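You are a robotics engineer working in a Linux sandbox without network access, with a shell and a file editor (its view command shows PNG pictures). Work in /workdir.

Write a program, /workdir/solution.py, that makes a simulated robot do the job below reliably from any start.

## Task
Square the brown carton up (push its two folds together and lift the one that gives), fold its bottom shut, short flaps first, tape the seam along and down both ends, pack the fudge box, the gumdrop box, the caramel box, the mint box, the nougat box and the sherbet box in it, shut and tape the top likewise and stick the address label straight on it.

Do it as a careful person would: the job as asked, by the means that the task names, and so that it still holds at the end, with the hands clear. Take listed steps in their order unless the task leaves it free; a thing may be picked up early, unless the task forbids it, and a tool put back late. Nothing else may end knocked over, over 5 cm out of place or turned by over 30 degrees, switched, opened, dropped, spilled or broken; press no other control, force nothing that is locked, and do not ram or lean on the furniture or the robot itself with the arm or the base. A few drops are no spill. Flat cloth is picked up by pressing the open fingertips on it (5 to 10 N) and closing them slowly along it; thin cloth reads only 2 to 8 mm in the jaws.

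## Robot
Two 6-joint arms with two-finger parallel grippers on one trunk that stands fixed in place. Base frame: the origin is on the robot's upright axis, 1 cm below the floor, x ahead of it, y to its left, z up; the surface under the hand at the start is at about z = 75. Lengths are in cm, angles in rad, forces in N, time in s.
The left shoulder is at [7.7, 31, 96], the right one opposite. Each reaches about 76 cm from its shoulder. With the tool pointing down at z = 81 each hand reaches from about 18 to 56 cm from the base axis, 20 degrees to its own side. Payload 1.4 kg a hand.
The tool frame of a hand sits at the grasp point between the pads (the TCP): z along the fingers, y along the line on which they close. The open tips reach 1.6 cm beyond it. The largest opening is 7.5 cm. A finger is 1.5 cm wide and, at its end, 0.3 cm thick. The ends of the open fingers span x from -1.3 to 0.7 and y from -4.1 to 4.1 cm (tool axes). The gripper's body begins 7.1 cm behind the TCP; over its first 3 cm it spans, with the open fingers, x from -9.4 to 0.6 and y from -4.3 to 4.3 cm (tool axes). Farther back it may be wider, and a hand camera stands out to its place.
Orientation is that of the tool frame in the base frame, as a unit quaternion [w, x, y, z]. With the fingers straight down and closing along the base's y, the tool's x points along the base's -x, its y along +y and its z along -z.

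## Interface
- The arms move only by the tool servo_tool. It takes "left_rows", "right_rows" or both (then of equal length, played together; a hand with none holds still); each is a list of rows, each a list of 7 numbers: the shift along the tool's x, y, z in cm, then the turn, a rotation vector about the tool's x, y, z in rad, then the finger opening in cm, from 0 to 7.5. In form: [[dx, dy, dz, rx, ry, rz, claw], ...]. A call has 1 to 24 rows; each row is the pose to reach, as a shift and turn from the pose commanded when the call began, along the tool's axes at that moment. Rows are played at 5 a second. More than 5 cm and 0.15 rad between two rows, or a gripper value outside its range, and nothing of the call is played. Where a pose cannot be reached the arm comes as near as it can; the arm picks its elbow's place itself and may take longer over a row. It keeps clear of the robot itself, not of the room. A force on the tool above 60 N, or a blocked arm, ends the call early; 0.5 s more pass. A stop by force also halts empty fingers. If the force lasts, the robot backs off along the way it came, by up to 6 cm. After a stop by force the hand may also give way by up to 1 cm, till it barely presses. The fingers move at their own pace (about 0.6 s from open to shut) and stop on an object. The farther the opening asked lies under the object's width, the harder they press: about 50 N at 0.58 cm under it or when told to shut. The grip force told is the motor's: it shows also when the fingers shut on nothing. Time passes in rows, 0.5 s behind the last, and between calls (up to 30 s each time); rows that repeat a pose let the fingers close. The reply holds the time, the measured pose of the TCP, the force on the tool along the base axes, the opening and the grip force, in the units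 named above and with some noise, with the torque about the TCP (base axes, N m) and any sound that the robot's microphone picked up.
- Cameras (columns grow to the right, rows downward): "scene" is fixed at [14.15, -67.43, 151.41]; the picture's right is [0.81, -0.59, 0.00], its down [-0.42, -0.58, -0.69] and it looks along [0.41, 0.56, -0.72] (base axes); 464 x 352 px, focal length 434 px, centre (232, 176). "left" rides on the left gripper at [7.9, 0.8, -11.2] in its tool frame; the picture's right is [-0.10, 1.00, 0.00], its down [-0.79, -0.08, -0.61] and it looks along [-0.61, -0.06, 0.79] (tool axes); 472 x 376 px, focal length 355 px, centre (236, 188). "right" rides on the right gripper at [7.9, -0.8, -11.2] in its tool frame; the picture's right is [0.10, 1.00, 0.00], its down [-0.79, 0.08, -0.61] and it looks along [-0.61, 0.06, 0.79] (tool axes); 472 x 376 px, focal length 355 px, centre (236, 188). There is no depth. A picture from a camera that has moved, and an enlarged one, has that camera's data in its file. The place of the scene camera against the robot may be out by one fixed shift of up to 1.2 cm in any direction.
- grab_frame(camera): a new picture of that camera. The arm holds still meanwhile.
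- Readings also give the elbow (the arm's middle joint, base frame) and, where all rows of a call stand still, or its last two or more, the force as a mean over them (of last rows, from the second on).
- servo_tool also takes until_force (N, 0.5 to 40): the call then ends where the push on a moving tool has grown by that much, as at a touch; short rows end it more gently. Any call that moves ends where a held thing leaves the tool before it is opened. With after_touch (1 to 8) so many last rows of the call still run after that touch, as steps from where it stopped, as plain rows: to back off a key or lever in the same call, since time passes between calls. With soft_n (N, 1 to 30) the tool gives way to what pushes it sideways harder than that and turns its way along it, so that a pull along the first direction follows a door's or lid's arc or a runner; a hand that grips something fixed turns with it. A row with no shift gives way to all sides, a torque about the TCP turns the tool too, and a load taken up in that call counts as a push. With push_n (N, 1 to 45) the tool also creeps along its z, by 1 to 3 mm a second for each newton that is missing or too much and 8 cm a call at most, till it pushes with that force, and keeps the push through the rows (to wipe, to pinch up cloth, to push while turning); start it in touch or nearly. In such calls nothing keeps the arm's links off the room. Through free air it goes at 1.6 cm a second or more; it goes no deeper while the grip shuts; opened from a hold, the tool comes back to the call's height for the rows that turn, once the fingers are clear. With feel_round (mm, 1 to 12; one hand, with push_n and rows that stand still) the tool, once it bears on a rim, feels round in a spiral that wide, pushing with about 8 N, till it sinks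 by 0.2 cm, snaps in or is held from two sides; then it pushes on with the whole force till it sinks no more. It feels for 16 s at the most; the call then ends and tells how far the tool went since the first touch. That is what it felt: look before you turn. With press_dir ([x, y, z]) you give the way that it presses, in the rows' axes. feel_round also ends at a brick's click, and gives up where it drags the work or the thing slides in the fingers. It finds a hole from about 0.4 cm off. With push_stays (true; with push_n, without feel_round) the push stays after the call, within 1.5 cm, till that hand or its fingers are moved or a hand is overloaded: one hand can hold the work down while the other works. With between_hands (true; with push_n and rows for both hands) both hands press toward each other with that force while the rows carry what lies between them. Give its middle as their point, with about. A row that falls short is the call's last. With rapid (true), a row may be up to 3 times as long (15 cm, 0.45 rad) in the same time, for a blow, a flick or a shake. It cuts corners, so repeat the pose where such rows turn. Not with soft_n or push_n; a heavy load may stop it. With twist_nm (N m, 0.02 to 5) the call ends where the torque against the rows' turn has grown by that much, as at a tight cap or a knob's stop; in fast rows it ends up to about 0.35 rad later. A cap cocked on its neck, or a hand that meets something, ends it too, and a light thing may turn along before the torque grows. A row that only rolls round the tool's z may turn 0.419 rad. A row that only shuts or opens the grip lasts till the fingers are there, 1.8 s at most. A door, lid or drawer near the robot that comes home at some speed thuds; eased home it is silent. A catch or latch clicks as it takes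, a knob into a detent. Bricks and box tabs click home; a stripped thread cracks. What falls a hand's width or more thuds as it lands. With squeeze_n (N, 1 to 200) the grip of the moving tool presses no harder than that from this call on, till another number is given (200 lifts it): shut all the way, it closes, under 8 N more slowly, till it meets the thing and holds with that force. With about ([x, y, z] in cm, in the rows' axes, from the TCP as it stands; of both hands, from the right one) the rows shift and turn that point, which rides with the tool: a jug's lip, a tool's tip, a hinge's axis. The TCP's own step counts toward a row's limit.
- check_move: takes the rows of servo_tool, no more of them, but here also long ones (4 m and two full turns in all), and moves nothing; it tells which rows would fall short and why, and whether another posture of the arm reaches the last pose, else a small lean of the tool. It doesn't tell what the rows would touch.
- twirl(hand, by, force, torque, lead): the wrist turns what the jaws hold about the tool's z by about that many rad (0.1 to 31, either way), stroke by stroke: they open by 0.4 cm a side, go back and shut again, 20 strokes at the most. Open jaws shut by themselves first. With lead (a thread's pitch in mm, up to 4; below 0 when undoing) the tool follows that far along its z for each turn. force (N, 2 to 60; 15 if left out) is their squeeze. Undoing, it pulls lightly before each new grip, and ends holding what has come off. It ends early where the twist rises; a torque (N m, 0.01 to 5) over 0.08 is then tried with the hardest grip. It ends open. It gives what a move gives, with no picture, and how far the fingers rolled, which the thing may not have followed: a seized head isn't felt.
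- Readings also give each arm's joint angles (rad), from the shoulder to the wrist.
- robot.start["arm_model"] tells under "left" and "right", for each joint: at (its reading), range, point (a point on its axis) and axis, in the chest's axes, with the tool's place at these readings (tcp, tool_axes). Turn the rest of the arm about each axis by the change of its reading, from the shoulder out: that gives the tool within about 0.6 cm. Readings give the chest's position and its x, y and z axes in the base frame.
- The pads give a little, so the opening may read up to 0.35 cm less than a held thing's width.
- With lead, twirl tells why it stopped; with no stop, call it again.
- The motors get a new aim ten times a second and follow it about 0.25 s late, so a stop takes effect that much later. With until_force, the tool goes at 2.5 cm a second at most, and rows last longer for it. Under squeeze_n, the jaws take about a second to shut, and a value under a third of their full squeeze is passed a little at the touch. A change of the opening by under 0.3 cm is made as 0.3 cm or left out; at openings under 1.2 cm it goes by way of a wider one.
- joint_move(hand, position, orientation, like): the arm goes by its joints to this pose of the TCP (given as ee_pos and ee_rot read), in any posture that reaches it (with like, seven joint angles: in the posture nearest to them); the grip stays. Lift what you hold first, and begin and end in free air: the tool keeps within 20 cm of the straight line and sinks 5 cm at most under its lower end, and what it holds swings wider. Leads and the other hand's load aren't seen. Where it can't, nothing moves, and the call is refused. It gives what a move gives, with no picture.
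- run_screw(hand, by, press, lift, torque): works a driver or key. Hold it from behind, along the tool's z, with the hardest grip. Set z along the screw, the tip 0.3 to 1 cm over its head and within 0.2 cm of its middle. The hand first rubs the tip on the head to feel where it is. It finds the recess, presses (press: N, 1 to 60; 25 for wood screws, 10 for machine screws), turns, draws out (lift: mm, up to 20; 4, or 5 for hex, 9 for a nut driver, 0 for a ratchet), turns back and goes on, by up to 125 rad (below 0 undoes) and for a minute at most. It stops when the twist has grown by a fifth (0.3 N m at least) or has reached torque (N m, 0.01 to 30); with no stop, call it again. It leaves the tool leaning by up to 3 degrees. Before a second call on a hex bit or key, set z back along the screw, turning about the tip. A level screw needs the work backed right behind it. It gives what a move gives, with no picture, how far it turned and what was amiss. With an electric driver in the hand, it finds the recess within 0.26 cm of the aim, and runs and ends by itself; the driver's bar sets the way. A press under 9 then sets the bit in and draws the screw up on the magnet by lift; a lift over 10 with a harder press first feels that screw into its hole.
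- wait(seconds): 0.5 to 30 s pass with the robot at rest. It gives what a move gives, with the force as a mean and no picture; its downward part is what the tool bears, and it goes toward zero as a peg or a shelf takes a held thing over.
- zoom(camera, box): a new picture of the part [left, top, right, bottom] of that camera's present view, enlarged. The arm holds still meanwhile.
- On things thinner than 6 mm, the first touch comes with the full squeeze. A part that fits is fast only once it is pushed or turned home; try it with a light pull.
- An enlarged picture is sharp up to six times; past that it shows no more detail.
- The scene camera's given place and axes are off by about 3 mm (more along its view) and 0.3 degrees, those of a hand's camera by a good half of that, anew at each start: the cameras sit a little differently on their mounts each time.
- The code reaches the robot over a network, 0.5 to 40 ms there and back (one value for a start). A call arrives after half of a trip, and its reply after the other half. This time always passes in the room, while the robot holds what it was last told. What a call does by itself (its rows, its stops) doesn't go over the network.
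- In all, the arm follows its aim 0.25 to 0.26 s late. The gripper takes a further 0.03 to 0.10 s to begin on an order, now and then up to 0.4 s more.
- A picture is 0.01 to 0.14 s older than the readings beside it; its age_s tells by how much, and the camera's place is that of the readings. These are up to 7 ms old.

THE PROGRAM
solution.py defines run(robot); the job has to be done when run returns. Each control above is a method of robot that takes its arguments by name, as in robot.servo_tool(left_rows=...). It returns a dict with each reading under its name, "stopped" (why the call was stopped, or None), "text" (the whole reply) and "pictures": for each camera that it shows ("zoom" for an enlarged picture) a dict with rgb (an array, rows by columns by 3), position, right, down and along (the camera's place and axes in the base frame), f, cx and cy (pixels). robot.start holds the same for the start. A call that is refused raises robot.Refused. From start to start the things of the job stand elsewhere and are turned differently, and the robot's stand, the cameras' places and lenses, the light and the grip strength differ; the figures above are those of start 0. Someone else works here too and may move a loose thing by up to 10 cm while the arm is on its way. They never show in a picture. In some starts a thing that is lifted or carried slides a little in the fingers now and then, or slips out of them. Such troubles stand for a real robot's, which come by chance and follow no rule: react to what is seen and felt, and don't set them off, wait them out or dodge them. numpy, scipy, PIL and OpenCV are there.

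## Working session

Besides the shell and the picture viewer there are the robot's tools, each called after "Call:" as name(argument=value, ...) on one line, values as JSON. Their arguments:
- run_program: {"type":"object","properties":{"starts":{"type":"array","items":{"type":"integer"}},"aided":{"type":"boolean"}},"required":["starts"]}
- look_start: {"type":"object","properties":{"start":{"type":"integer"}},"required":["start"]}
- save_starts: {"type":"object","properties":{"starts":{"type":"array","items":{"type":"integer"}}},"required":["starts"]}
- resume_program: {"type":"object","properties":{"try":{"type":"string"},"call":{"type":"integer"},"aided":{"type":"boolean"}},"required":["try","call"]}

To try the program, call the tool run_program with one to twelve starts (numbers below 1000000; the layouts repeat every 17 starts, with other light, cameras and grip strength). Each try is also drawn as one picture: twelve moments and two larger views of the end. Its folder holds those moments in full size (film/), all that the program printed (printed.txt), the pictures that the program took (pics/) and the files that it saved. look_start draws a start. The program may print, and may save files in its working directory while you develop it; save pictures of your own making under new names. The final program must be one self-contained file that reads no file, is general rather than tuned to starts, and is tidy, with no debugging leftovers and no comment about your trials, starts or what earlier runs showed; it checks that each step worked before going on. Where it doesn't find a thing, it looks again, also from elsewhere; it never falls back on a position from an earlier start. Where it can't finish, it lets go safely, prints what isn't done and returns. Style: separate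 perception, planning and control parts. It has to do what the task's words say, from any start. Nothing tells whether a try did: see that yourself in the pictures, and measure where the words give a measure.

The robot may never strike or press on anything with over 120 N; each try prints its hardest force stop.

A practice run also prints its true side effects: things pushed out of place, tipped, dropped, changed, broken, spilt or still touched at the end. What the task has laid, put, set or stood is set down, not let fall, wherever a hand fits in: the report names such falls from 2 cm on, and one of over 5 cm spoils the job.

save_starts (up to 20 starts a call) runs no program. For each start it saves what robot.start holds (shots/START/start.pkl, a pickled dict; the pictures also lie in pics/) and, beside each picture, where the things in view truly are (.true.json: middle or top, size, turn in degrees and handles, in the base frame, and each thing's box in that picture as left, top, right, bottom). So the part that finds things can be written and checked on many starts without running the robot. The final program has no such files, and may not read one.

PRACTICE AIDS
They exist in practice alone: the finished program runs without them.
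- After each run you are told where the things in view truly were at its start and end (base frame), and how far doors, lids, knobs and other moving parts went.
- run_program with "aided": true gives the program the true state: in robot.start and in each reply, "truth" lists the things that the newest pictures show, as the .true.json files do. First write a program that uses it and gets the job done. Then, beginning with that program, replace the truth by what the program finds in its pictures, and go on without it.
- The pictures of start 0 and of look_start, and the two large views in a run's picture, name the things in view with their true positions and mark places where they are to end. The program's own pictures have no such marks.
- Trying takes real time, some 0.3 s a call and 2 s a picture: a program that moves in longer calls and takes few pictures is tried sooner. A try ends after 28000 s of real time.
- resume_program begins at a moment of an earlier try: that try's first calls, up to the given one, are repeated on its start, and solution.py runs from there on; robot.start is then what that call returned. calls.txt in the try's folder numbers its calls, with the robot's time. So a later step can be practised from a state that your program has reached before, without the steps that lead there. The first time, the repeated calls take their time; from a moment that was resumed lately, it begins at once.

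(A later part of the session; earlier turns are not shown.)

```bash
cd /workdir; ls; ls exp tmp; wc -l exp/*.py
```

```text
__pycache__
dry.py
dv.py
exp
mk
mont.py
pics
runs
shots
solution.py
start0
tmp
exp:
e1.py
e10.py
e11.py
e12.py
e13.py
e14.py
e15.py
e2.py
e3.py
e4.py
e5.py
e6.py
e7.py
e8.py
e9.py
lib.py
tape.py

tmp:
a.png
b.png
dry
k.py
lay.png
lay.py
m.png
ov.py
s1.py
s2.py
s3.py
s4.py
s5.py
slab.py
t1.py
   12 exp/e1.py
   13 exp/e10.py
   14 exp/e11.py
   33 exp/e12.py
   26 exp/e13.py
   30 exp/e14.py
   15 exp/e15.py
   28 exp/e2.py
   28 exp/e3.py
   10 exp/e4.py
   21 exp/e5.py
   21 exp/e6.py
   24 exp/e7.py
   16 exp/e8.py
   30 exp/e9.py
  356 exp/lib.py
   12 exp/tape.py
  689 total
```

```bash
cd /workdir; cat exp/lib.py
```

```text
import numpy as np, cv2, pickle, json
from scipy.spatial.transform import Rotation as Rot
np.set_printoptions(precision=2, suppress=True, linewidth=160)
UP=np.array([0,0,1.])
def unit(v):
    v=np.asarray(v,float); return v/np.linalg.norm(v)
def rot(axis,a): return Rot.from_rotvec(unit(axis)*a).as_matrix()
def rx(a): return rot([1,0,0],a)
def ry(a): return rot([0,1,0],a)
def rz(a): return rot([0,0,1],a)
def pose(p,R=None):
    T=np.eye(4); T[:3,3]=p
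    if R is not None: T[:3,:3]=R
    return T
def inv(T): return pose(-T[:3,:3].T@T[:3,3],T[:3,:3].T)
def app(T,p): return np.asarray(p,float)@T[:3,:3].T+T[:3,3]
def rotvec(R): return Rot.from_matrix(R).as_rotvec()
def frame(z,x=None,y=None):
    z=unit(z)
    if x is not None:
        x=unit(np.asarray(x,float)-z*(z@x)); y=np.cross(z,x)
    else:
        y=unit(np.asarray(y,float)-z*(z@y)); x=np.cross(y,z)
    return np.c_[x,y,z]
def down(yaw=0.,pitch=0.,side=0.,roll=0.): return rz(yaw)@ry(np.pi-pitch)@rx(side)@rz(roll)
def blend(A,B,t): return pose(A[:3,3]+t*(B[:3,3]-A[:3,3]),A[:3,:3]@Rot.from_rotvec(t*rotvec(A[:3,:3].T@B[:3,:3])).as_matrix())
def shifted(T,d):
    T=T.copy(); T[:3,3]+=d; return T
D=np.radians
LIM=np.array([[-2.58,2.58],[-1.535,2.059],[0.035,3.054],[-1.535,1.535],[-1.535,1.535],[-2.059,2.059]])
TOOL=np.array([4.4,0,16.62])
def fk(side,q):
    b=np.array([6,30. if side=='left' else -30.,96.]); Z=rz(q[0])
    p2=b+Z@[2,0,0]; p3=p2+Z@ry(q[1])@[0,0,26.4]; p4=p3+Z@ry(q[1]+q[2]-.24)@[0,0,25.22]
    R=Z@ry(q[1]+q[2]+q[3]); w=p4+R@[0,0,7.4]; R=R@rx(q[4])@rz(q[5])
    return pose(w+R@TOOL,R),[p2,p3,p4,w]
def ik(side,T):
    b=np.array([6,30. if side=='left' else -30.,96.]); w=app(T,-TOOL)-b
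    yaw=np.arctan2(w[1],w[0]); R=rz(-yaw)@T[:3,:3]
    s=-np.arcsin(np.clip(R[1,2],-1,1)); th=np.arctan2(R[0,2],R[2,2])%(2*np.pi); r=np.arctan2(R[1,0],R[1,1])
    x=np.hypot(w[0],w[1])-2-7.4*np.sin(th); z=w[2]-7.4*np.cos(th); d=np.hypot(x,z)
    c=(d*d-26.4**2-25.22**2)/(2*26.4*25.22); e=np.arccos(np.clip(c,-1,1))
    q2=np.arctan2(x,z)-np.arctan2(25.22*np.sin(e),26.4+25.22*np.cos(e))
    q=np.array([yaw,q2,e+.24,th-q2-e-.24,s,r])
    m=min((q-LIM[:,0]).min(),(LIM[:,1]-q).min(),(51.62-d)/10)
    return q,m
def canon(side,j):
    s=-1 if side=='left' else 1
    return np.array([s*j[0],j[1],j[3],j[4],s*(j[5]-np.pi/2),s*j[6]])
def uncanon(side,q):
    s=-1 if side=='left' else 1
    return [s*q[0],q[1],0.,q[2],q[3],s*q[4]+np.pi/2,s*q[5]]
def proj(c,P):
    d=np.asarray(P,float)-c['position']; z=d@c['along']
    return np.stack([c['cx']+c['f']*(d@c['right'])/z,c['cy']+c['f']*(d@c['down'])/z],-1)
def ray(c,uv):
    uv=np.asarray(uv,float)
    return c['along']+(uv[...,:1]-c['cx'])/c['f']*c['right']+(uv[...,1:]-c['cy'])/c['f']*c['down']
def onplane(c,uv,z):
    r=ray(c,uv); return c['position']+r*((z-c['position'][2])/r[...,2:])
SIDES=('left','right')
class Rig:
    def __init__(s,robot,state=None):
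        s.robot=robot; s.r=dict(robot.start); s.n=0; s.log=[]; s.truth={}; s.take(robot.start)
        s.cmd={h:s.meas(h) for h in SIDES}; s.grip={h:7.5 for h in SIDES}; s.mem={}
        if state:
            S=pickle.load(open(state,'rb')); s.cmd,s.grip,s.n,s.mem=S['cmd'],S['grip'],S['n'],S['mem']; s.truth={**S['truth'],**s.truth}
    def mark(s,name):
        pickle.dump(dict(cmd=s.cmd,grip=s.grip,n=s.n,mem=s.mem,truth=s.truth),open(f'{name}.pkl','wb')); print('MARK',name,'call',s.n)
    def take(s,r):
        s.r.update(r); s.fresh={t['name']:t for t in r.get('truth',[])}; s.truth.update(s.fresh)
    def call(s,name,**k):
        s.n+=1; r=getattr(s.robot,name)(**k); s.take(r); return r
    def meas(s,h):
        w,x,y,z=s.r[h+'_ee_rot']; return pose(s.r[h+'_ee_pos'],Rot.from_quat([x,y,z,w]).as_matrix())
    def force(s,h): return np.array(s.r[h+'_contact_force'])
    def q(s,h): return canon(h,s.r[h+'_joint angles'])
    def pic(s,cam,box=None):
        r=s.call('grab_frame',camera=cam) if box is None else s.call('zoom',camera=cam,box=[int(v) for v in box])
        p=r['pictures'][cam if box is None else 'zoom']
        s.log.append(dict(n=s.n,cam=cam,pic=p,q={h:s.q(h) for h in SIDES},T={h:s.meas(h) for h in SIDES},truth=s.fresh)); return p
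    def look(s,P,size=30):
        c=s.robot.start['pictures']['scene'] if 'scene' not in s.mem else s.mem['scene']
        s.mem['scene']=c
        u=proj(c,P); k=c['f']*size/2/((np.array(P)-c['position'])@c['along'])
        u=np.clip(u,[min(k,232),min(k*.76,176)],[max(464-k,232),max(352-k*.76,176)])
        return s.pic('scene',[max(0,u[0]-k),max(0,u[1]-k*.76),min(464,u[0]+k),min(352,u[1]+k*.76)])
    def jm(s,h,T):
        x,y,z,w=Rot.from_matrix(T[:3,:3]).as_quat(); q,m=ik(h,T)
        if m<0: print('jm: margin',h,m,q)
        r=s.call('joint_move',hand=h,position=T[:3,3].tolist(),orientation=[w,x,y,z],like=[float(v) for v in uncanon(h,q)]); s.cmd[h]=T.copy(); return r
    def move(s,left=None,right=None,gl=None,gr=None,step=3.,turn=.13,hold=0,**opt):
        goal={h:(g if isinstance(g,list) else [g]) for h,g in (('left',left),('right',right)) if g is not None}
        for h,g in (('left',gl),('right',gr)):
            if g is not None:
                s.grip[h]=g; goal.setdefault(h,[s.cmd[h]]*max([len(v) for v in goal.values()]+[1]))
        path={h:[] for h in goal}; at={h:s.cmd[h] for h in goal}
        for i in range(len(next(iter(goal.values())))):
            n=max(max(np.linalg.norm(goal[h][i][:3,3]-at[h][:3,3])/step,np.linalg.norm(rotvec(at[h][:3,:3].T@goal[h][i][:3,:3]))/turn) for h in goal)
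            n=max(1,int(np.ceil(n-1e-6)))
            for h in goal:
                path[h]+=[blend(at[h],goal[h][i],(k+1)/n) for k in range(n)]; at[h]=goal[h][i]
        for h in goal:
            path[h]+=[path[h][-1]]*hold
            m=[ik(h,T) for T in path[h]]; w=min(m,key=lambda a:a[1])
            if w[1]<0: print('move: margin',h,round(w[1],2),w[0])
        N=len(path[h]); size=int(np.ceil(N/np.ceil(N/24)))
        for a in range(0,N,size):
            rows={}
            for h in goal:
                rel=[inv(s.cmd[h])@T for T in path[h][a:a+size]]
                rows[h+'_rows']=[[*map(float,T[:3,3]),*map(float,rotvec(T[:3,:3])),float(s.grip[h])] for T in rel]
            r=s.call('servo_tool',**rows,**opt)
            for h in goal: s.cmd[h]=path[h][a:a+size][-1]
            if r['stopped']:
                print('STOP',s.n,r['stopped'])
                for h in goal: s.cmd[h]=s.meas(h)
                break
        return r
    def show(s,h,tag=''):
        s.log.append(dict(n=s.n,h=h,cmd=s.cmd[h].copy(),qm=s.q(h),F=s.force(h),M=np.array(s.r[h+'_wrist_torque'])))
        M=s.meas(h); C=s.cmd[h]
        print(f'  {tag} {h[0]} lag',(M[:3,3]-C[:3,3]).round(1),np.degrees(rotvec(M[:3,:3]@C[:3,:3].T)).round(0),'F',s.force(h).round(0),'M',np.array(s.r[h+'_wrist_torque']),s.r[h+'_finger_gap'])
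    def extra(s):
        return [l for l in s.r['text'].split('\n') if not l.startswith(('left_','right_','clock','chest','left joints allow','right joints allow')) and 'times; it has' not in l and l.strip() and l!='taken'] or ''
    def settle(s,h,T,n=2):
        for _ in range(n):
            M=s.meas(h); s.move(**{h:pose(s.cmd[h][:3,3]+T[:3,3]-M[:3,3],T[:3,:3]@M[:3,:3].T@s.cmd[h][:3,:3])})
    def carton(s,tag=''):
        t=s.truth.get('brown carton',{})
        print('   carton',tag,t.get('centre'),t.get('yaw'),t.get('tilt'),'' if 'brown carton' in s.fresh else '(old)',' '.join(f"{''.join(w[0:2] for w in n.split()[2:])}={t['now']:.0f}" for n,t in sorted(s.fresh.items()) if 'now' in t))
    def dump(s): pickle.dump(s.log,open('log.pkl','wb'))
def camtool(h):
    s=1 if h=='right' else -1
    A=unit([-.61,.06*s,.79]); Rr=unit([.1*s,1,0]); return pose([7.9,-.8*s,-11.2],np.c_[Rr,np.cross(A,Rr),A])
HAND=np.array([[0,-4,1.6],[0,4,1.6],[-9.4,-5,-7.1],[-9.4,5,-7.1],[.6,5,-7.1],[.6,-5,-7.1],[9.5,0,-10]])
def eye(h,target,dist,az,el,floor=83):
    al=-np.array([np.cos(el)*np.cos(az),np.cos(el)*np.sin(az),np.sin(el)]); C=camtool(h)
    best=(-9,None)
    for r in np.arange(0,360,10):
        T=pose(np.array(target)-al*dist,frame(al,x=[1,0,.01])@rz(D(r)))@inv(C)@pose([0,0,0])
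        T=pose(np.array(target)-al*dist,frame(al,x=[1,0,.01])@rz(D(r))@rx(D(-12)))@inv(C)
        m=ik(h,T)[1]
        if app(T,HAND)[:,2].min()>floor and m>best[0]: best=(m,T)
    return best
def zoomat(g,h,P,half=70):
    C=g.meas(h)@camtool(h); p=app(inv(C),P); u=np.array([236,188])+354.6*p[:2]/p[2]
    u=np.clip(u,[half,half*.8],[472-half,376-half*.8])
    return g.pic(h,[u[0]-half,u[1]-half*.8,u[0]+half,u[1]+half*.8])

KP=np.array([80,80,80,10,10,10.])
def jac(h,q):
    T=fk(h,q)[0]; J=np.zeros((6,6))
    for i in range(6):
        d=np.zeros(6); d[i]=1e-5; U=fk(h,q+d)[0]; J[:3,i]=(U[:3,3]-T[:3,3])/1e-3; J[3:,i]=rotvec(U[:3,:3]@T[:3,:3].T)/1e-5
    return J
def press(h,T,F,at=(0,0,1.6)):
    """command that makes the hand, held at T, push with F"""
    q=ik(h,T)[0]; F=np.asarray(F,float); w=np.r_[F,np.cross(T[:3,:3]@at,F)/100]
    return fk(h,q+jac(h,q).T@w/KP)[0]
ROLLER=np.array([29.45,-3.3,0])
def ggrasp(rev,p,gx=9.5,gz=-.8):
    z=np.array([np.sin(p),0,-np.cos(p)]); x=np.array([np.cos(p),0,np.sin(p)])*(1 if rev else -1)
    return pose([gx,0,gz],frame(z,x=x))
def gunpose(P,t,gam):
    x=-t*np.cos(gam)+UP*np.sin(gam); y=t*np.sin(gam)+UP*np.cos(gam)
    R=np.c_[x,y,np.cross(x,y)]; return pose(P-R@ROLLER,R)
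def guntruth(g):
    t=g.truth['red tape gun']; return pose(t['centre'],rz(D(t['yaw'])))@pose([-15.35,-1.69,0])
def gunshow(g,tag=''):
    t=g.truth['red tape gun']; print('   gun',tag,t['centre'],t['yaw'],t['tilt'],t['handles'],'' if 'red tape gun' in g.fresh else '(old)')

GCOM=np.array([18.5,1.,0])
def loaded(h,T,loads):
    """command that holds the hand at T while it exerts the forces [(F, tool point)]"""
    q=ik(h,T)[0]; w=sum(np.r_[F,np.cross(T[:3,:3]@at,F)/100] for F,at in loads)
    return fk(h,q+jac(h,q).T@w/KP)[0]
def guncmd(Wg,G,F=(0,0,0),w=4.3):
    Gi=inv(G); return loaded('right',Wg@G,[(w*UP,app(Gi,GCOM)),(np.array(F,float),app(Gi,ROLLER))])

HANDBALLS=np.array([[-4.4,0,-14.5,3.3],[-4.4,0,-11.5,3.3],[-7,2.6,-8.8,2.6],[-7,-2.6,-8.8,2.6],[-1.8,2.6,-8.8,2.6],[-1.8,-2.6,-8.8,2.6],
  [1.5,0,-12.5,1.],[3.5,0,-12.3,1.],[5.5,0,-12,1.],[8.3,0,-11.7,2.]])
FINGERBALLS=np.array([[-.3,.3,1.0,.7],[-.5,.5,-.3,1.],[-1,.8,-2,1.5],[-1.7,1,-4,2.],[-4.5,1,-5.3,2.]])
def balls(h,q,gap=0):
    T,(p2,p3,p4,w)=fk(h,q); t=np.linspace(0,1,6)[:,None]
    arm=np.r_[p2+t*(p3-p2),p3+t[1:]*(p4-p3),[w,w+rz(q[0])@ry(q[1]+q[2]+q[3])@[-6.5,0,0]]]
    F=FINGERBALLS+[0,gap/2,0,0]; H=np.r_[HANDBALLS,F,F*[1,-1,1,1]]
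    return np.r_[np.c_[arm,np.full(len(arm),3.8)],np.c_[app(T,H[:,:3]),H[:,3]]]
def gap2(A,B): return (np.linalg.norm(A[:,None,:3]-B[None,:,:3],axis=2)-A[:,None,3]-B[None,:,3]).min()
def gapbox(A,T,half):
    d=np.abs(app(inv(T),A[:,:3]))-half
    return np.linalg.norm(np.maximum(d,0),axis=1)+np.minimum(d.max(1),0)-A[:,3]

TIP=np.array([-.3,0,1.6])
def attip(p,R): return pose(p,R)@pose(-TIP)
def cradle(h,al,th,half=12.3):
    """hand pose in the frame (ex,ef,up) of the carton's middle"""
    sg=1 if h=='right' else -1; d=np.array([0,np.sin(th),np.cos(th)]); e=np.array([sg,0,0.])
    return attip(e*half,frame(-e*np.cos(al)+d*np.sin(al),x=-d))

WALLS={'front':(0,8.65),'back':(0,-8.65),'left':(-12.2,0),'right':(12.2,0)}
def ktruth(g):
    """true carton frame: x to the right wall, z from bottom to top, y to the front wall"""
    A,B=[],[]; F=g.fresh
    for w,(x,y) in WALLS.items():
        t=F.get('brown carton' if w=='front' else f'brown carton {w} wall')
        if t: A.append([x,y,0]); B.append(t['centre'])
        for e,s in (('bottom',-1),('top',1)):
            t=F.get(f'brown carton {w} {e} flap')
            if t:
                p=np.array([x,y,s*(4.7 if x else 5.07)]); ax=np.cross([0,0,s],-unit([x,y,0]))
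                A+=[p,p+8*ax]; B+=[t['pivot'],np.array(t['pivot'])+8*np.array(t['axis'])]
    A,B=np.array(A,float),np.array(B,float)
    if len(A)<4: print('ktruth: few parts'); return g.mem['K']
    R=Rot.align_vectors(B-B.mean(0),A-A.mean(0))[0].as_matrix(); K=pose(B.mean(0)-R@A.mean(0),R); g.mem['K']=K
    g.mem['Kerr']=np.abs(app(K,A)-B).max(); return K
def kshow(g,tag=''):
    K=ktruth(g); R=K[:3,:3]
    print(tag,'K',K[:3,3].round(1),'yaw %.0f roll %.0f slant %.0f e%.1f'%(np.degrees(np.arctan2(R[1,0],R[0,0])),np.degrees(np.arctan2(R[2,1],R[2,2])),np.degrees(np.arcsin(R[2,0])),g.mem['Kerr']),
      ' '.join(f"{n.split()[2][0]}{n.split()[3][0]}={t['now']:.0f}" for n,t in sorted(g.fresh.items()) if 'now' in t and (abs(t['now'])>1.5) and not('wall' in n and abs(t['now']-90)<1.5)),g.extra())
    return K
_c=Rot.random(30000,random_state=1).as_matrix()
def aim(h,tips,z,x,need=.12,wz=3.):
    """orientation nearest to frame(z,x) that reaches all tips"""
    R0=frame(z,x=x); cost=wz*np.arccos(np.clip(_c[:,:,2]@R0[:,2],-1,1))+np.arccos(np.clip(_c[:,:,0]@R0[:,0],-1,1))
    for R in [R0,*_c[np.argsort(cost)[:3000]]]:
        if all(ik(h,attip(p,R))[1]>need for p in tips):
            if R is not R0: print('aim',h,'dz %.0f dx %.0f'%tuple(np.degrees(np.arccos([R[:,2]@R0[:,2],R[:,0]@R0[:,0]]))))
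            return R
    raise ValueError('no aim')

def _r(a,i,j):
    R=np.zeros(a.shape+(3,3)); R[...,:,:]=np.eye(3); c,s=np.cos(a),np.sin(a); R[...,i,i]=c; R[...,j,j]=c; R[...,i,j]=-s; R[...,j,i]=s; return R
def vfk(h,Q):
    Q=np.asarray(Q,float); b=np.array([6,30. if h=='left' else -30.,96.]); Z=_r(Q[...,0],0,1); Y=lambda a:Z@_r(a,2,0)
    p2=b+2*Z[...,0]; p3=p2+26.4*Y(Q[...,1])[...,2]; p4=p3+25.22*Y(Q[...,1]+Q[...,2]-.24)[...,2]
    L=Y(Q[...,1]+Q[...,2]+Q[...,3]); w=p4+7.4*L[...,2]; R=L@_r(Q[...,4],1,2)@_r(Q[...,5],0,1)
    return w+R@TOOL,R,(p2,p3,p4,w,w-6.5*L[...,0])
def vballs(h,Q,gap=7.5,load=None):
    p,R,(p2,p3,p4,w,m)=vfk(h,Q); t=np.linspace(0,1,6)
    arm=np.stack([p2+k*(p3-p2) for k in t]+[p3+k*(p4-p3) for k in t[1:]]+[w,m],-2)
    F=FINGERBALLS+[0,gap/2,0,0]; H=np.r_[HANDBALLS,F,F*[1,-1,1,1]]
    if load is not None: H=np.r_[H,load]
    return np.concatenate([arm,p[...,None,:]+np.einsum('...ij,bj->...bi',R,H[:,:3])],-2),np.r_[np.full(13,3.8),H[:,3]]
def clearance(P,r,boxes,zt,other=None):
    d=P[...,2]-zt
    for T,half in boxes:
        e=np.abs(app(inv(T),P))-half; d=np.minimum(d,np.linalg.norm(np.maximum(e,0),axis=-1)+np.minimum(e.max(-1),0))
    if other is not None: d=np.minimum(d,(np.linalg.norm(P[...,None,:]-other[0],axis=-1)-other[1]).min(-1)-1.5)
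    return (d-r).min(-1)
def route(h,q0,q1,free,want=3.):
    def line(a,b): return np.linspace(a,b,int(np.abs(b-a).max()/.05)+2)
    e0,e1=free(q0[None])[0],free(q1[None])[0]; p0,p1=vfk(h,q0)[0],vfk(h,q1)[0]
    def slack(Q):
        p=vfk(h,Q)[0]
        need=np.minimum(want,np.minimum(e0-.3+.25*np.linalg.norm(p-p0,axis=1),e1-.3+.25*np.linalg.norm(p-p1,axis=1)))
        return min((free(Q)-need).min(),(((vfk(h,Q)[2][3]-[6,-30*SG[h],0])*_r(Q[:,0],0,1)[...,0]).sum(-1)-8).min())
    best=(slack(line(q0,q1)),[q0,q1]); rng=np.random.default_rng(0)
    for k in range(400):
        if best[0]>=0: break
        s=.15+k/400; n=1+k%2
        ts=[rng.uniform(.2,.8)] if n==1 else [rng.uniform(0,.3),rng.uniform(.7,1)]
        lift=rng.uniform(0,1.5*s)*np.array([0,-.6,-.5,.3,0,0])
        via=[np.clip(q0+t*(q1-q0)+lift+rng.normal(0,.4*s,6),LIM[:,0]+.1,LIM[:,1]-.1) for t in ts]
        for v in via: v[2]=max(v[2],.5)
        W=[q0,*via,q1]; v=slack(np.concatenate([line(a,b) for a,b in zip(W,W[1:])]))
        if v>best[0]: best=(v,W)
    if best[0]<0: print('route: slack',h,round(best[0],1))
    W=best[1]; return np.concatenate([line(a,b)[1:] for a,b in zip(W,W[1:])])
def goto(g,h,T,boxes,zt,load=None,step=4.):
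    o='left' if h=='right' else 'right'; other=vballs(o,g.q(o),g.grip[o],g.mem.get('load_'+o))
    q1,m=ik(h,T)
    if m<0: print('goto: margin',h,m,q1)
    Q=route(h,ik(h,g.cmd[h])[0],q1,lambda Q:clearance(*vballs(h,Q,g.grip[h],load),boxes,zt,other))
    p,R,_=vfk(h,Q); path=[]; last=g.cmd[h]; prev=None
    for a,b in zip(p,R):
        U=pose(a,b)
        if prev is not None and (np.linalg.norm(a-last[:3,3])>step or np.linalg.norm(rotvec(last[:3,:3].T@b))>.14): path.append(prev); last=prev
        prev=U
    return g.move(**{h:path+[T]},step=4.9,turn=.148)
def things(g):
    return [(pose(t['centre'],rz(D(t['yaw']))),np.array(t['size'])/2) for n,t in g.truth.items() if n.endswith(' box') or n in('label feeder','red tape gun') and not t['tilt']]
TUBE=np.array([12.4,8.8,13.7])
def work(K,zt):
    x=unit(K[:3,0]*[1,1,0]); x=x if x[1]<0 else -x
    return np.array([*K[:2,3],zt]),x,np.cross(UP,x)
SG={'left':-1,'right':1}
SLAB=(pose([2,0,85]),np.array([15.3,50,4]))
_things=things
def things(g): return _things(g)+[SLAB]
def flappose(hinge,inward,b,r,s,psi,sg):
    """pinch on a flap that stands up from hinge, leaning inward by b"""
    u=UP*np.cos(b)+inward*np.sin(b); n=inward*np.cos(b)-UP*np.sin(b); e=np.cross(UP,inward)
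    return pose(hinge+r*u+s*e,frame(-u*np.cos(psi)+e*np.sin(psi),y=sg*n))

def vik(h,p,R):
    b=np.array([6,30. if h=='left' else -30.,96.]); w=p-R@TOOL-b
    yaw=np.arctan2(w[...,1],w[...,0]); R=_r(-yaw,0,1)@R
    s=-np.arcsin(np.clip(R[...,1,2],-1,1)); th=np.arctan2(R[...,0,2],R[...,2,2])%(2*np.pi); r=np.arctan2(R[...,1,0],R[...,1,1])
    x=np.hypot(w[...,0],w[...,1])-2-7.4*np.sin(th); z=w[...,2]-7.4*np.cos(th); d=np.hypot(x,z)
    e=np.arccos(np.clip((d*d-26.4**2-25.22**2)/(2*26.4*25.22),-1,1))
    q2=np.arctan2(x,z)-np.arctan2(25.22*np.sin(e),26.4+25.22*np.cos(e))
    q=np.stack([yaw,q2,e+.24,th-q2-e-.24,s,r],-1)
    return q,np.minimum(np.minimum(q-LIM[:,0],LIM[:,1]-q).min(-1),(51.62-d)/10)
def flapaxes(c,ex,ef,H,name):
    """hinge middle, inward, half width; name in L R N F"""
    d={'L':ex,'R':-ex,'N':ef,'F':-ef}[name]; short=name in 'LR'
    return c-d*(12.2 if short else 8.65)+UP*(H-.35*short),d,8.2 if short else 12.
def kboxes(c,ex,ef,H,**ang):
    out=[(pose(c+UP*H/2,np.c_[ex,ef,UP]),np.array([12.35,8.8,H/2]))]
    for n,b in ang.items():
        p,d,w=flapaxes(c,ex,ef,H,n); u=UP*np.cos(D(b))+d*np.sin(D(b))
        out.append((pose(p+4.3*u,frame(u,x=np.cross(UP,d))),np.array([w,.15,4.3])))
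    return out
def onflap(c,ex,ef,H,name,b,r=6.5,s=0,off=.35):
    p,d,w=flapaxes(c,ex,ef,H,name); u=UP*np.cos(D(b))+d*np.sin(D(b)); n=d*np.cos(D(b))-UP*np.sin(D(b))
    return p+r*u+s*(ef if name in 'LR' else ex)-off*n,n
def poke(h,tips,boxes,zt,gap=0,n=12000,want=.8,extra=None):
    """smooth orientations that bring the fingertip to each tip, clear of boxes[i]"""
    C=_c[:n]; sets=[]
    for i,(p,B) in enumerate(zip(tips,boxes)):
        q,m=vik(h,p-C@TIP,C); k=np.where(m>.06)[0]; P,r=vballs(h,q[k],gap); keep=np.ones(len(r),bool); keep[[23,28]]=False
        d=clearance(P[:,keep],r[keep],B,zt); sc=np.minimum(m[k],.3)*4+np.minimum(d,want)*2
        if extra: sc=sc+extra(i,C[k],P,r)
        o=np.argsort(-sc)[:700]; sets.append((k[o],q[k][o],sc[o],m[k][o],d[o]))
    val=sets[0][2]; back=[]
    for a,b in zip(sets,sets[1:]):
        t=val[:,None]-3*((a[1][:,None]-b[1][None])**2).sum(-1); back.append(t.argmax(0)); val=t.max(0)+b[2]
    j=[val.argmax()]
    for b in back[::-1]: j.append(b[j[-1]])
    j=j[::-1]; print('poke',h,'m',np.array([s[3][i] for s,i in zip(sets,j)]),'d',np.array([s[4][i] for s,i in zip(sets,j)]).round(1),'z',C[sets[0][0][j[0]]][:,2],C[sets[-1][0][j[-1]]][:,2])
    return [attip(p,C[s[0][i]]) for p,s,i in zip(tips,sets,j)]
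def pushed(h,T,F): return loaded(h,T,[(np.asarray(F,float),TIP)])

def pinchpose(c,ex,ef,H,name,b,r,s,psi,sg):
    p,d,w=flapaxes(c,ex,ef,H,name); u=UP*np.cos(D(b))+d*np.sin(D(b)); n=d*np.cos(D(b))-UP*np.sin(D(b)); e=ef if name in 'LR' else ex
    return pose(p+r*u+s*e,frame(-u*np.cos(D(psi))+e*np.sin(D(psi)),y=sg*n))
def rate(h,Ts,boxes,zt,gap=0.,skip=(23,28,24,29,25,30)):
    Ts=np.array(Ts); q,m=vik(h,Ts[:,:3,3],Ts[:,:3,:3]); P,r=vballs(h,q,gap); k=np.ones(len(r),bool); k[list(skip)]=False
    return m.min(),min(clearance(P[i,k],r[k],B,zt) for i,B in enumerate(boxes))
GUNBALLS=np.array([[1,0,0,1.7],[4,0,0,1.7],[7,0,0,1.7],[21.3,2.55,0,3.6],[15.7,2.55,0,3.6],[18.5,5.3,0,3.6],[18.5,-.3,0,3.6],[25,-1.5,0,3.2],[28.8,-2.6,0,3.]])
def gunload(G): return np.c_[app(inv(G),GUNBALLS[:,:3]),GUNBALLS[:,3]]
def env(g,gun=True):
    out=[b for n,b in ((n,(pose(t['centre'],rz(D(t['yaw']))),np.array(t['size'])/2)) for n,t in g.truth.items() if n.endswith(' box') or gun and n=='red tape gun')]
    t=g.truth['address label']; out.append((pose(t['centre'],rz(D(t['yaw'])))@pose([0,1.5,-3.7]),np.array([6.3,7.5,3.9])))
    return out+[SLAB]
def fetchgun(g,box,zt):
    g.move(gr=7.5); goto(g,'right',pose([36,-50,97],down(D(-20),D(10))),box+env(g),zt); g.pic('right')
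    def grab(G):
        W=guntruth(g); T=shifted(W@G,9*UP); goto(g,'right',T,box+env(g),zt); g.settle('right',T,1); g.move(right=shifted(g.cmd['right'],-9*UP),step=2); g.move(gr=0); return W
    G=ggrasp(0,0,10); W=grab(G)
    g.move(right=guncmd(shifted(W,10*UP),G),step=1)
    W2=pose([32.4,-51.7,W[2,3]],rz(D(75)))
    g.move(right=guncmd(shifted(W2,10*UP),G),step=2,turn=.1); g.move(right=W2@G,step=1); g.move(gr=6); g.move(right=shifted(g.cmd['right'],12*UP)); g.pic('right')
    G=ggrasp(1,D(15),10); W=grab(G)
    g.move(right=guncmd(shifted(W,14*UP),G),step=1); g.pic('right'); gunshow(g); return G
```

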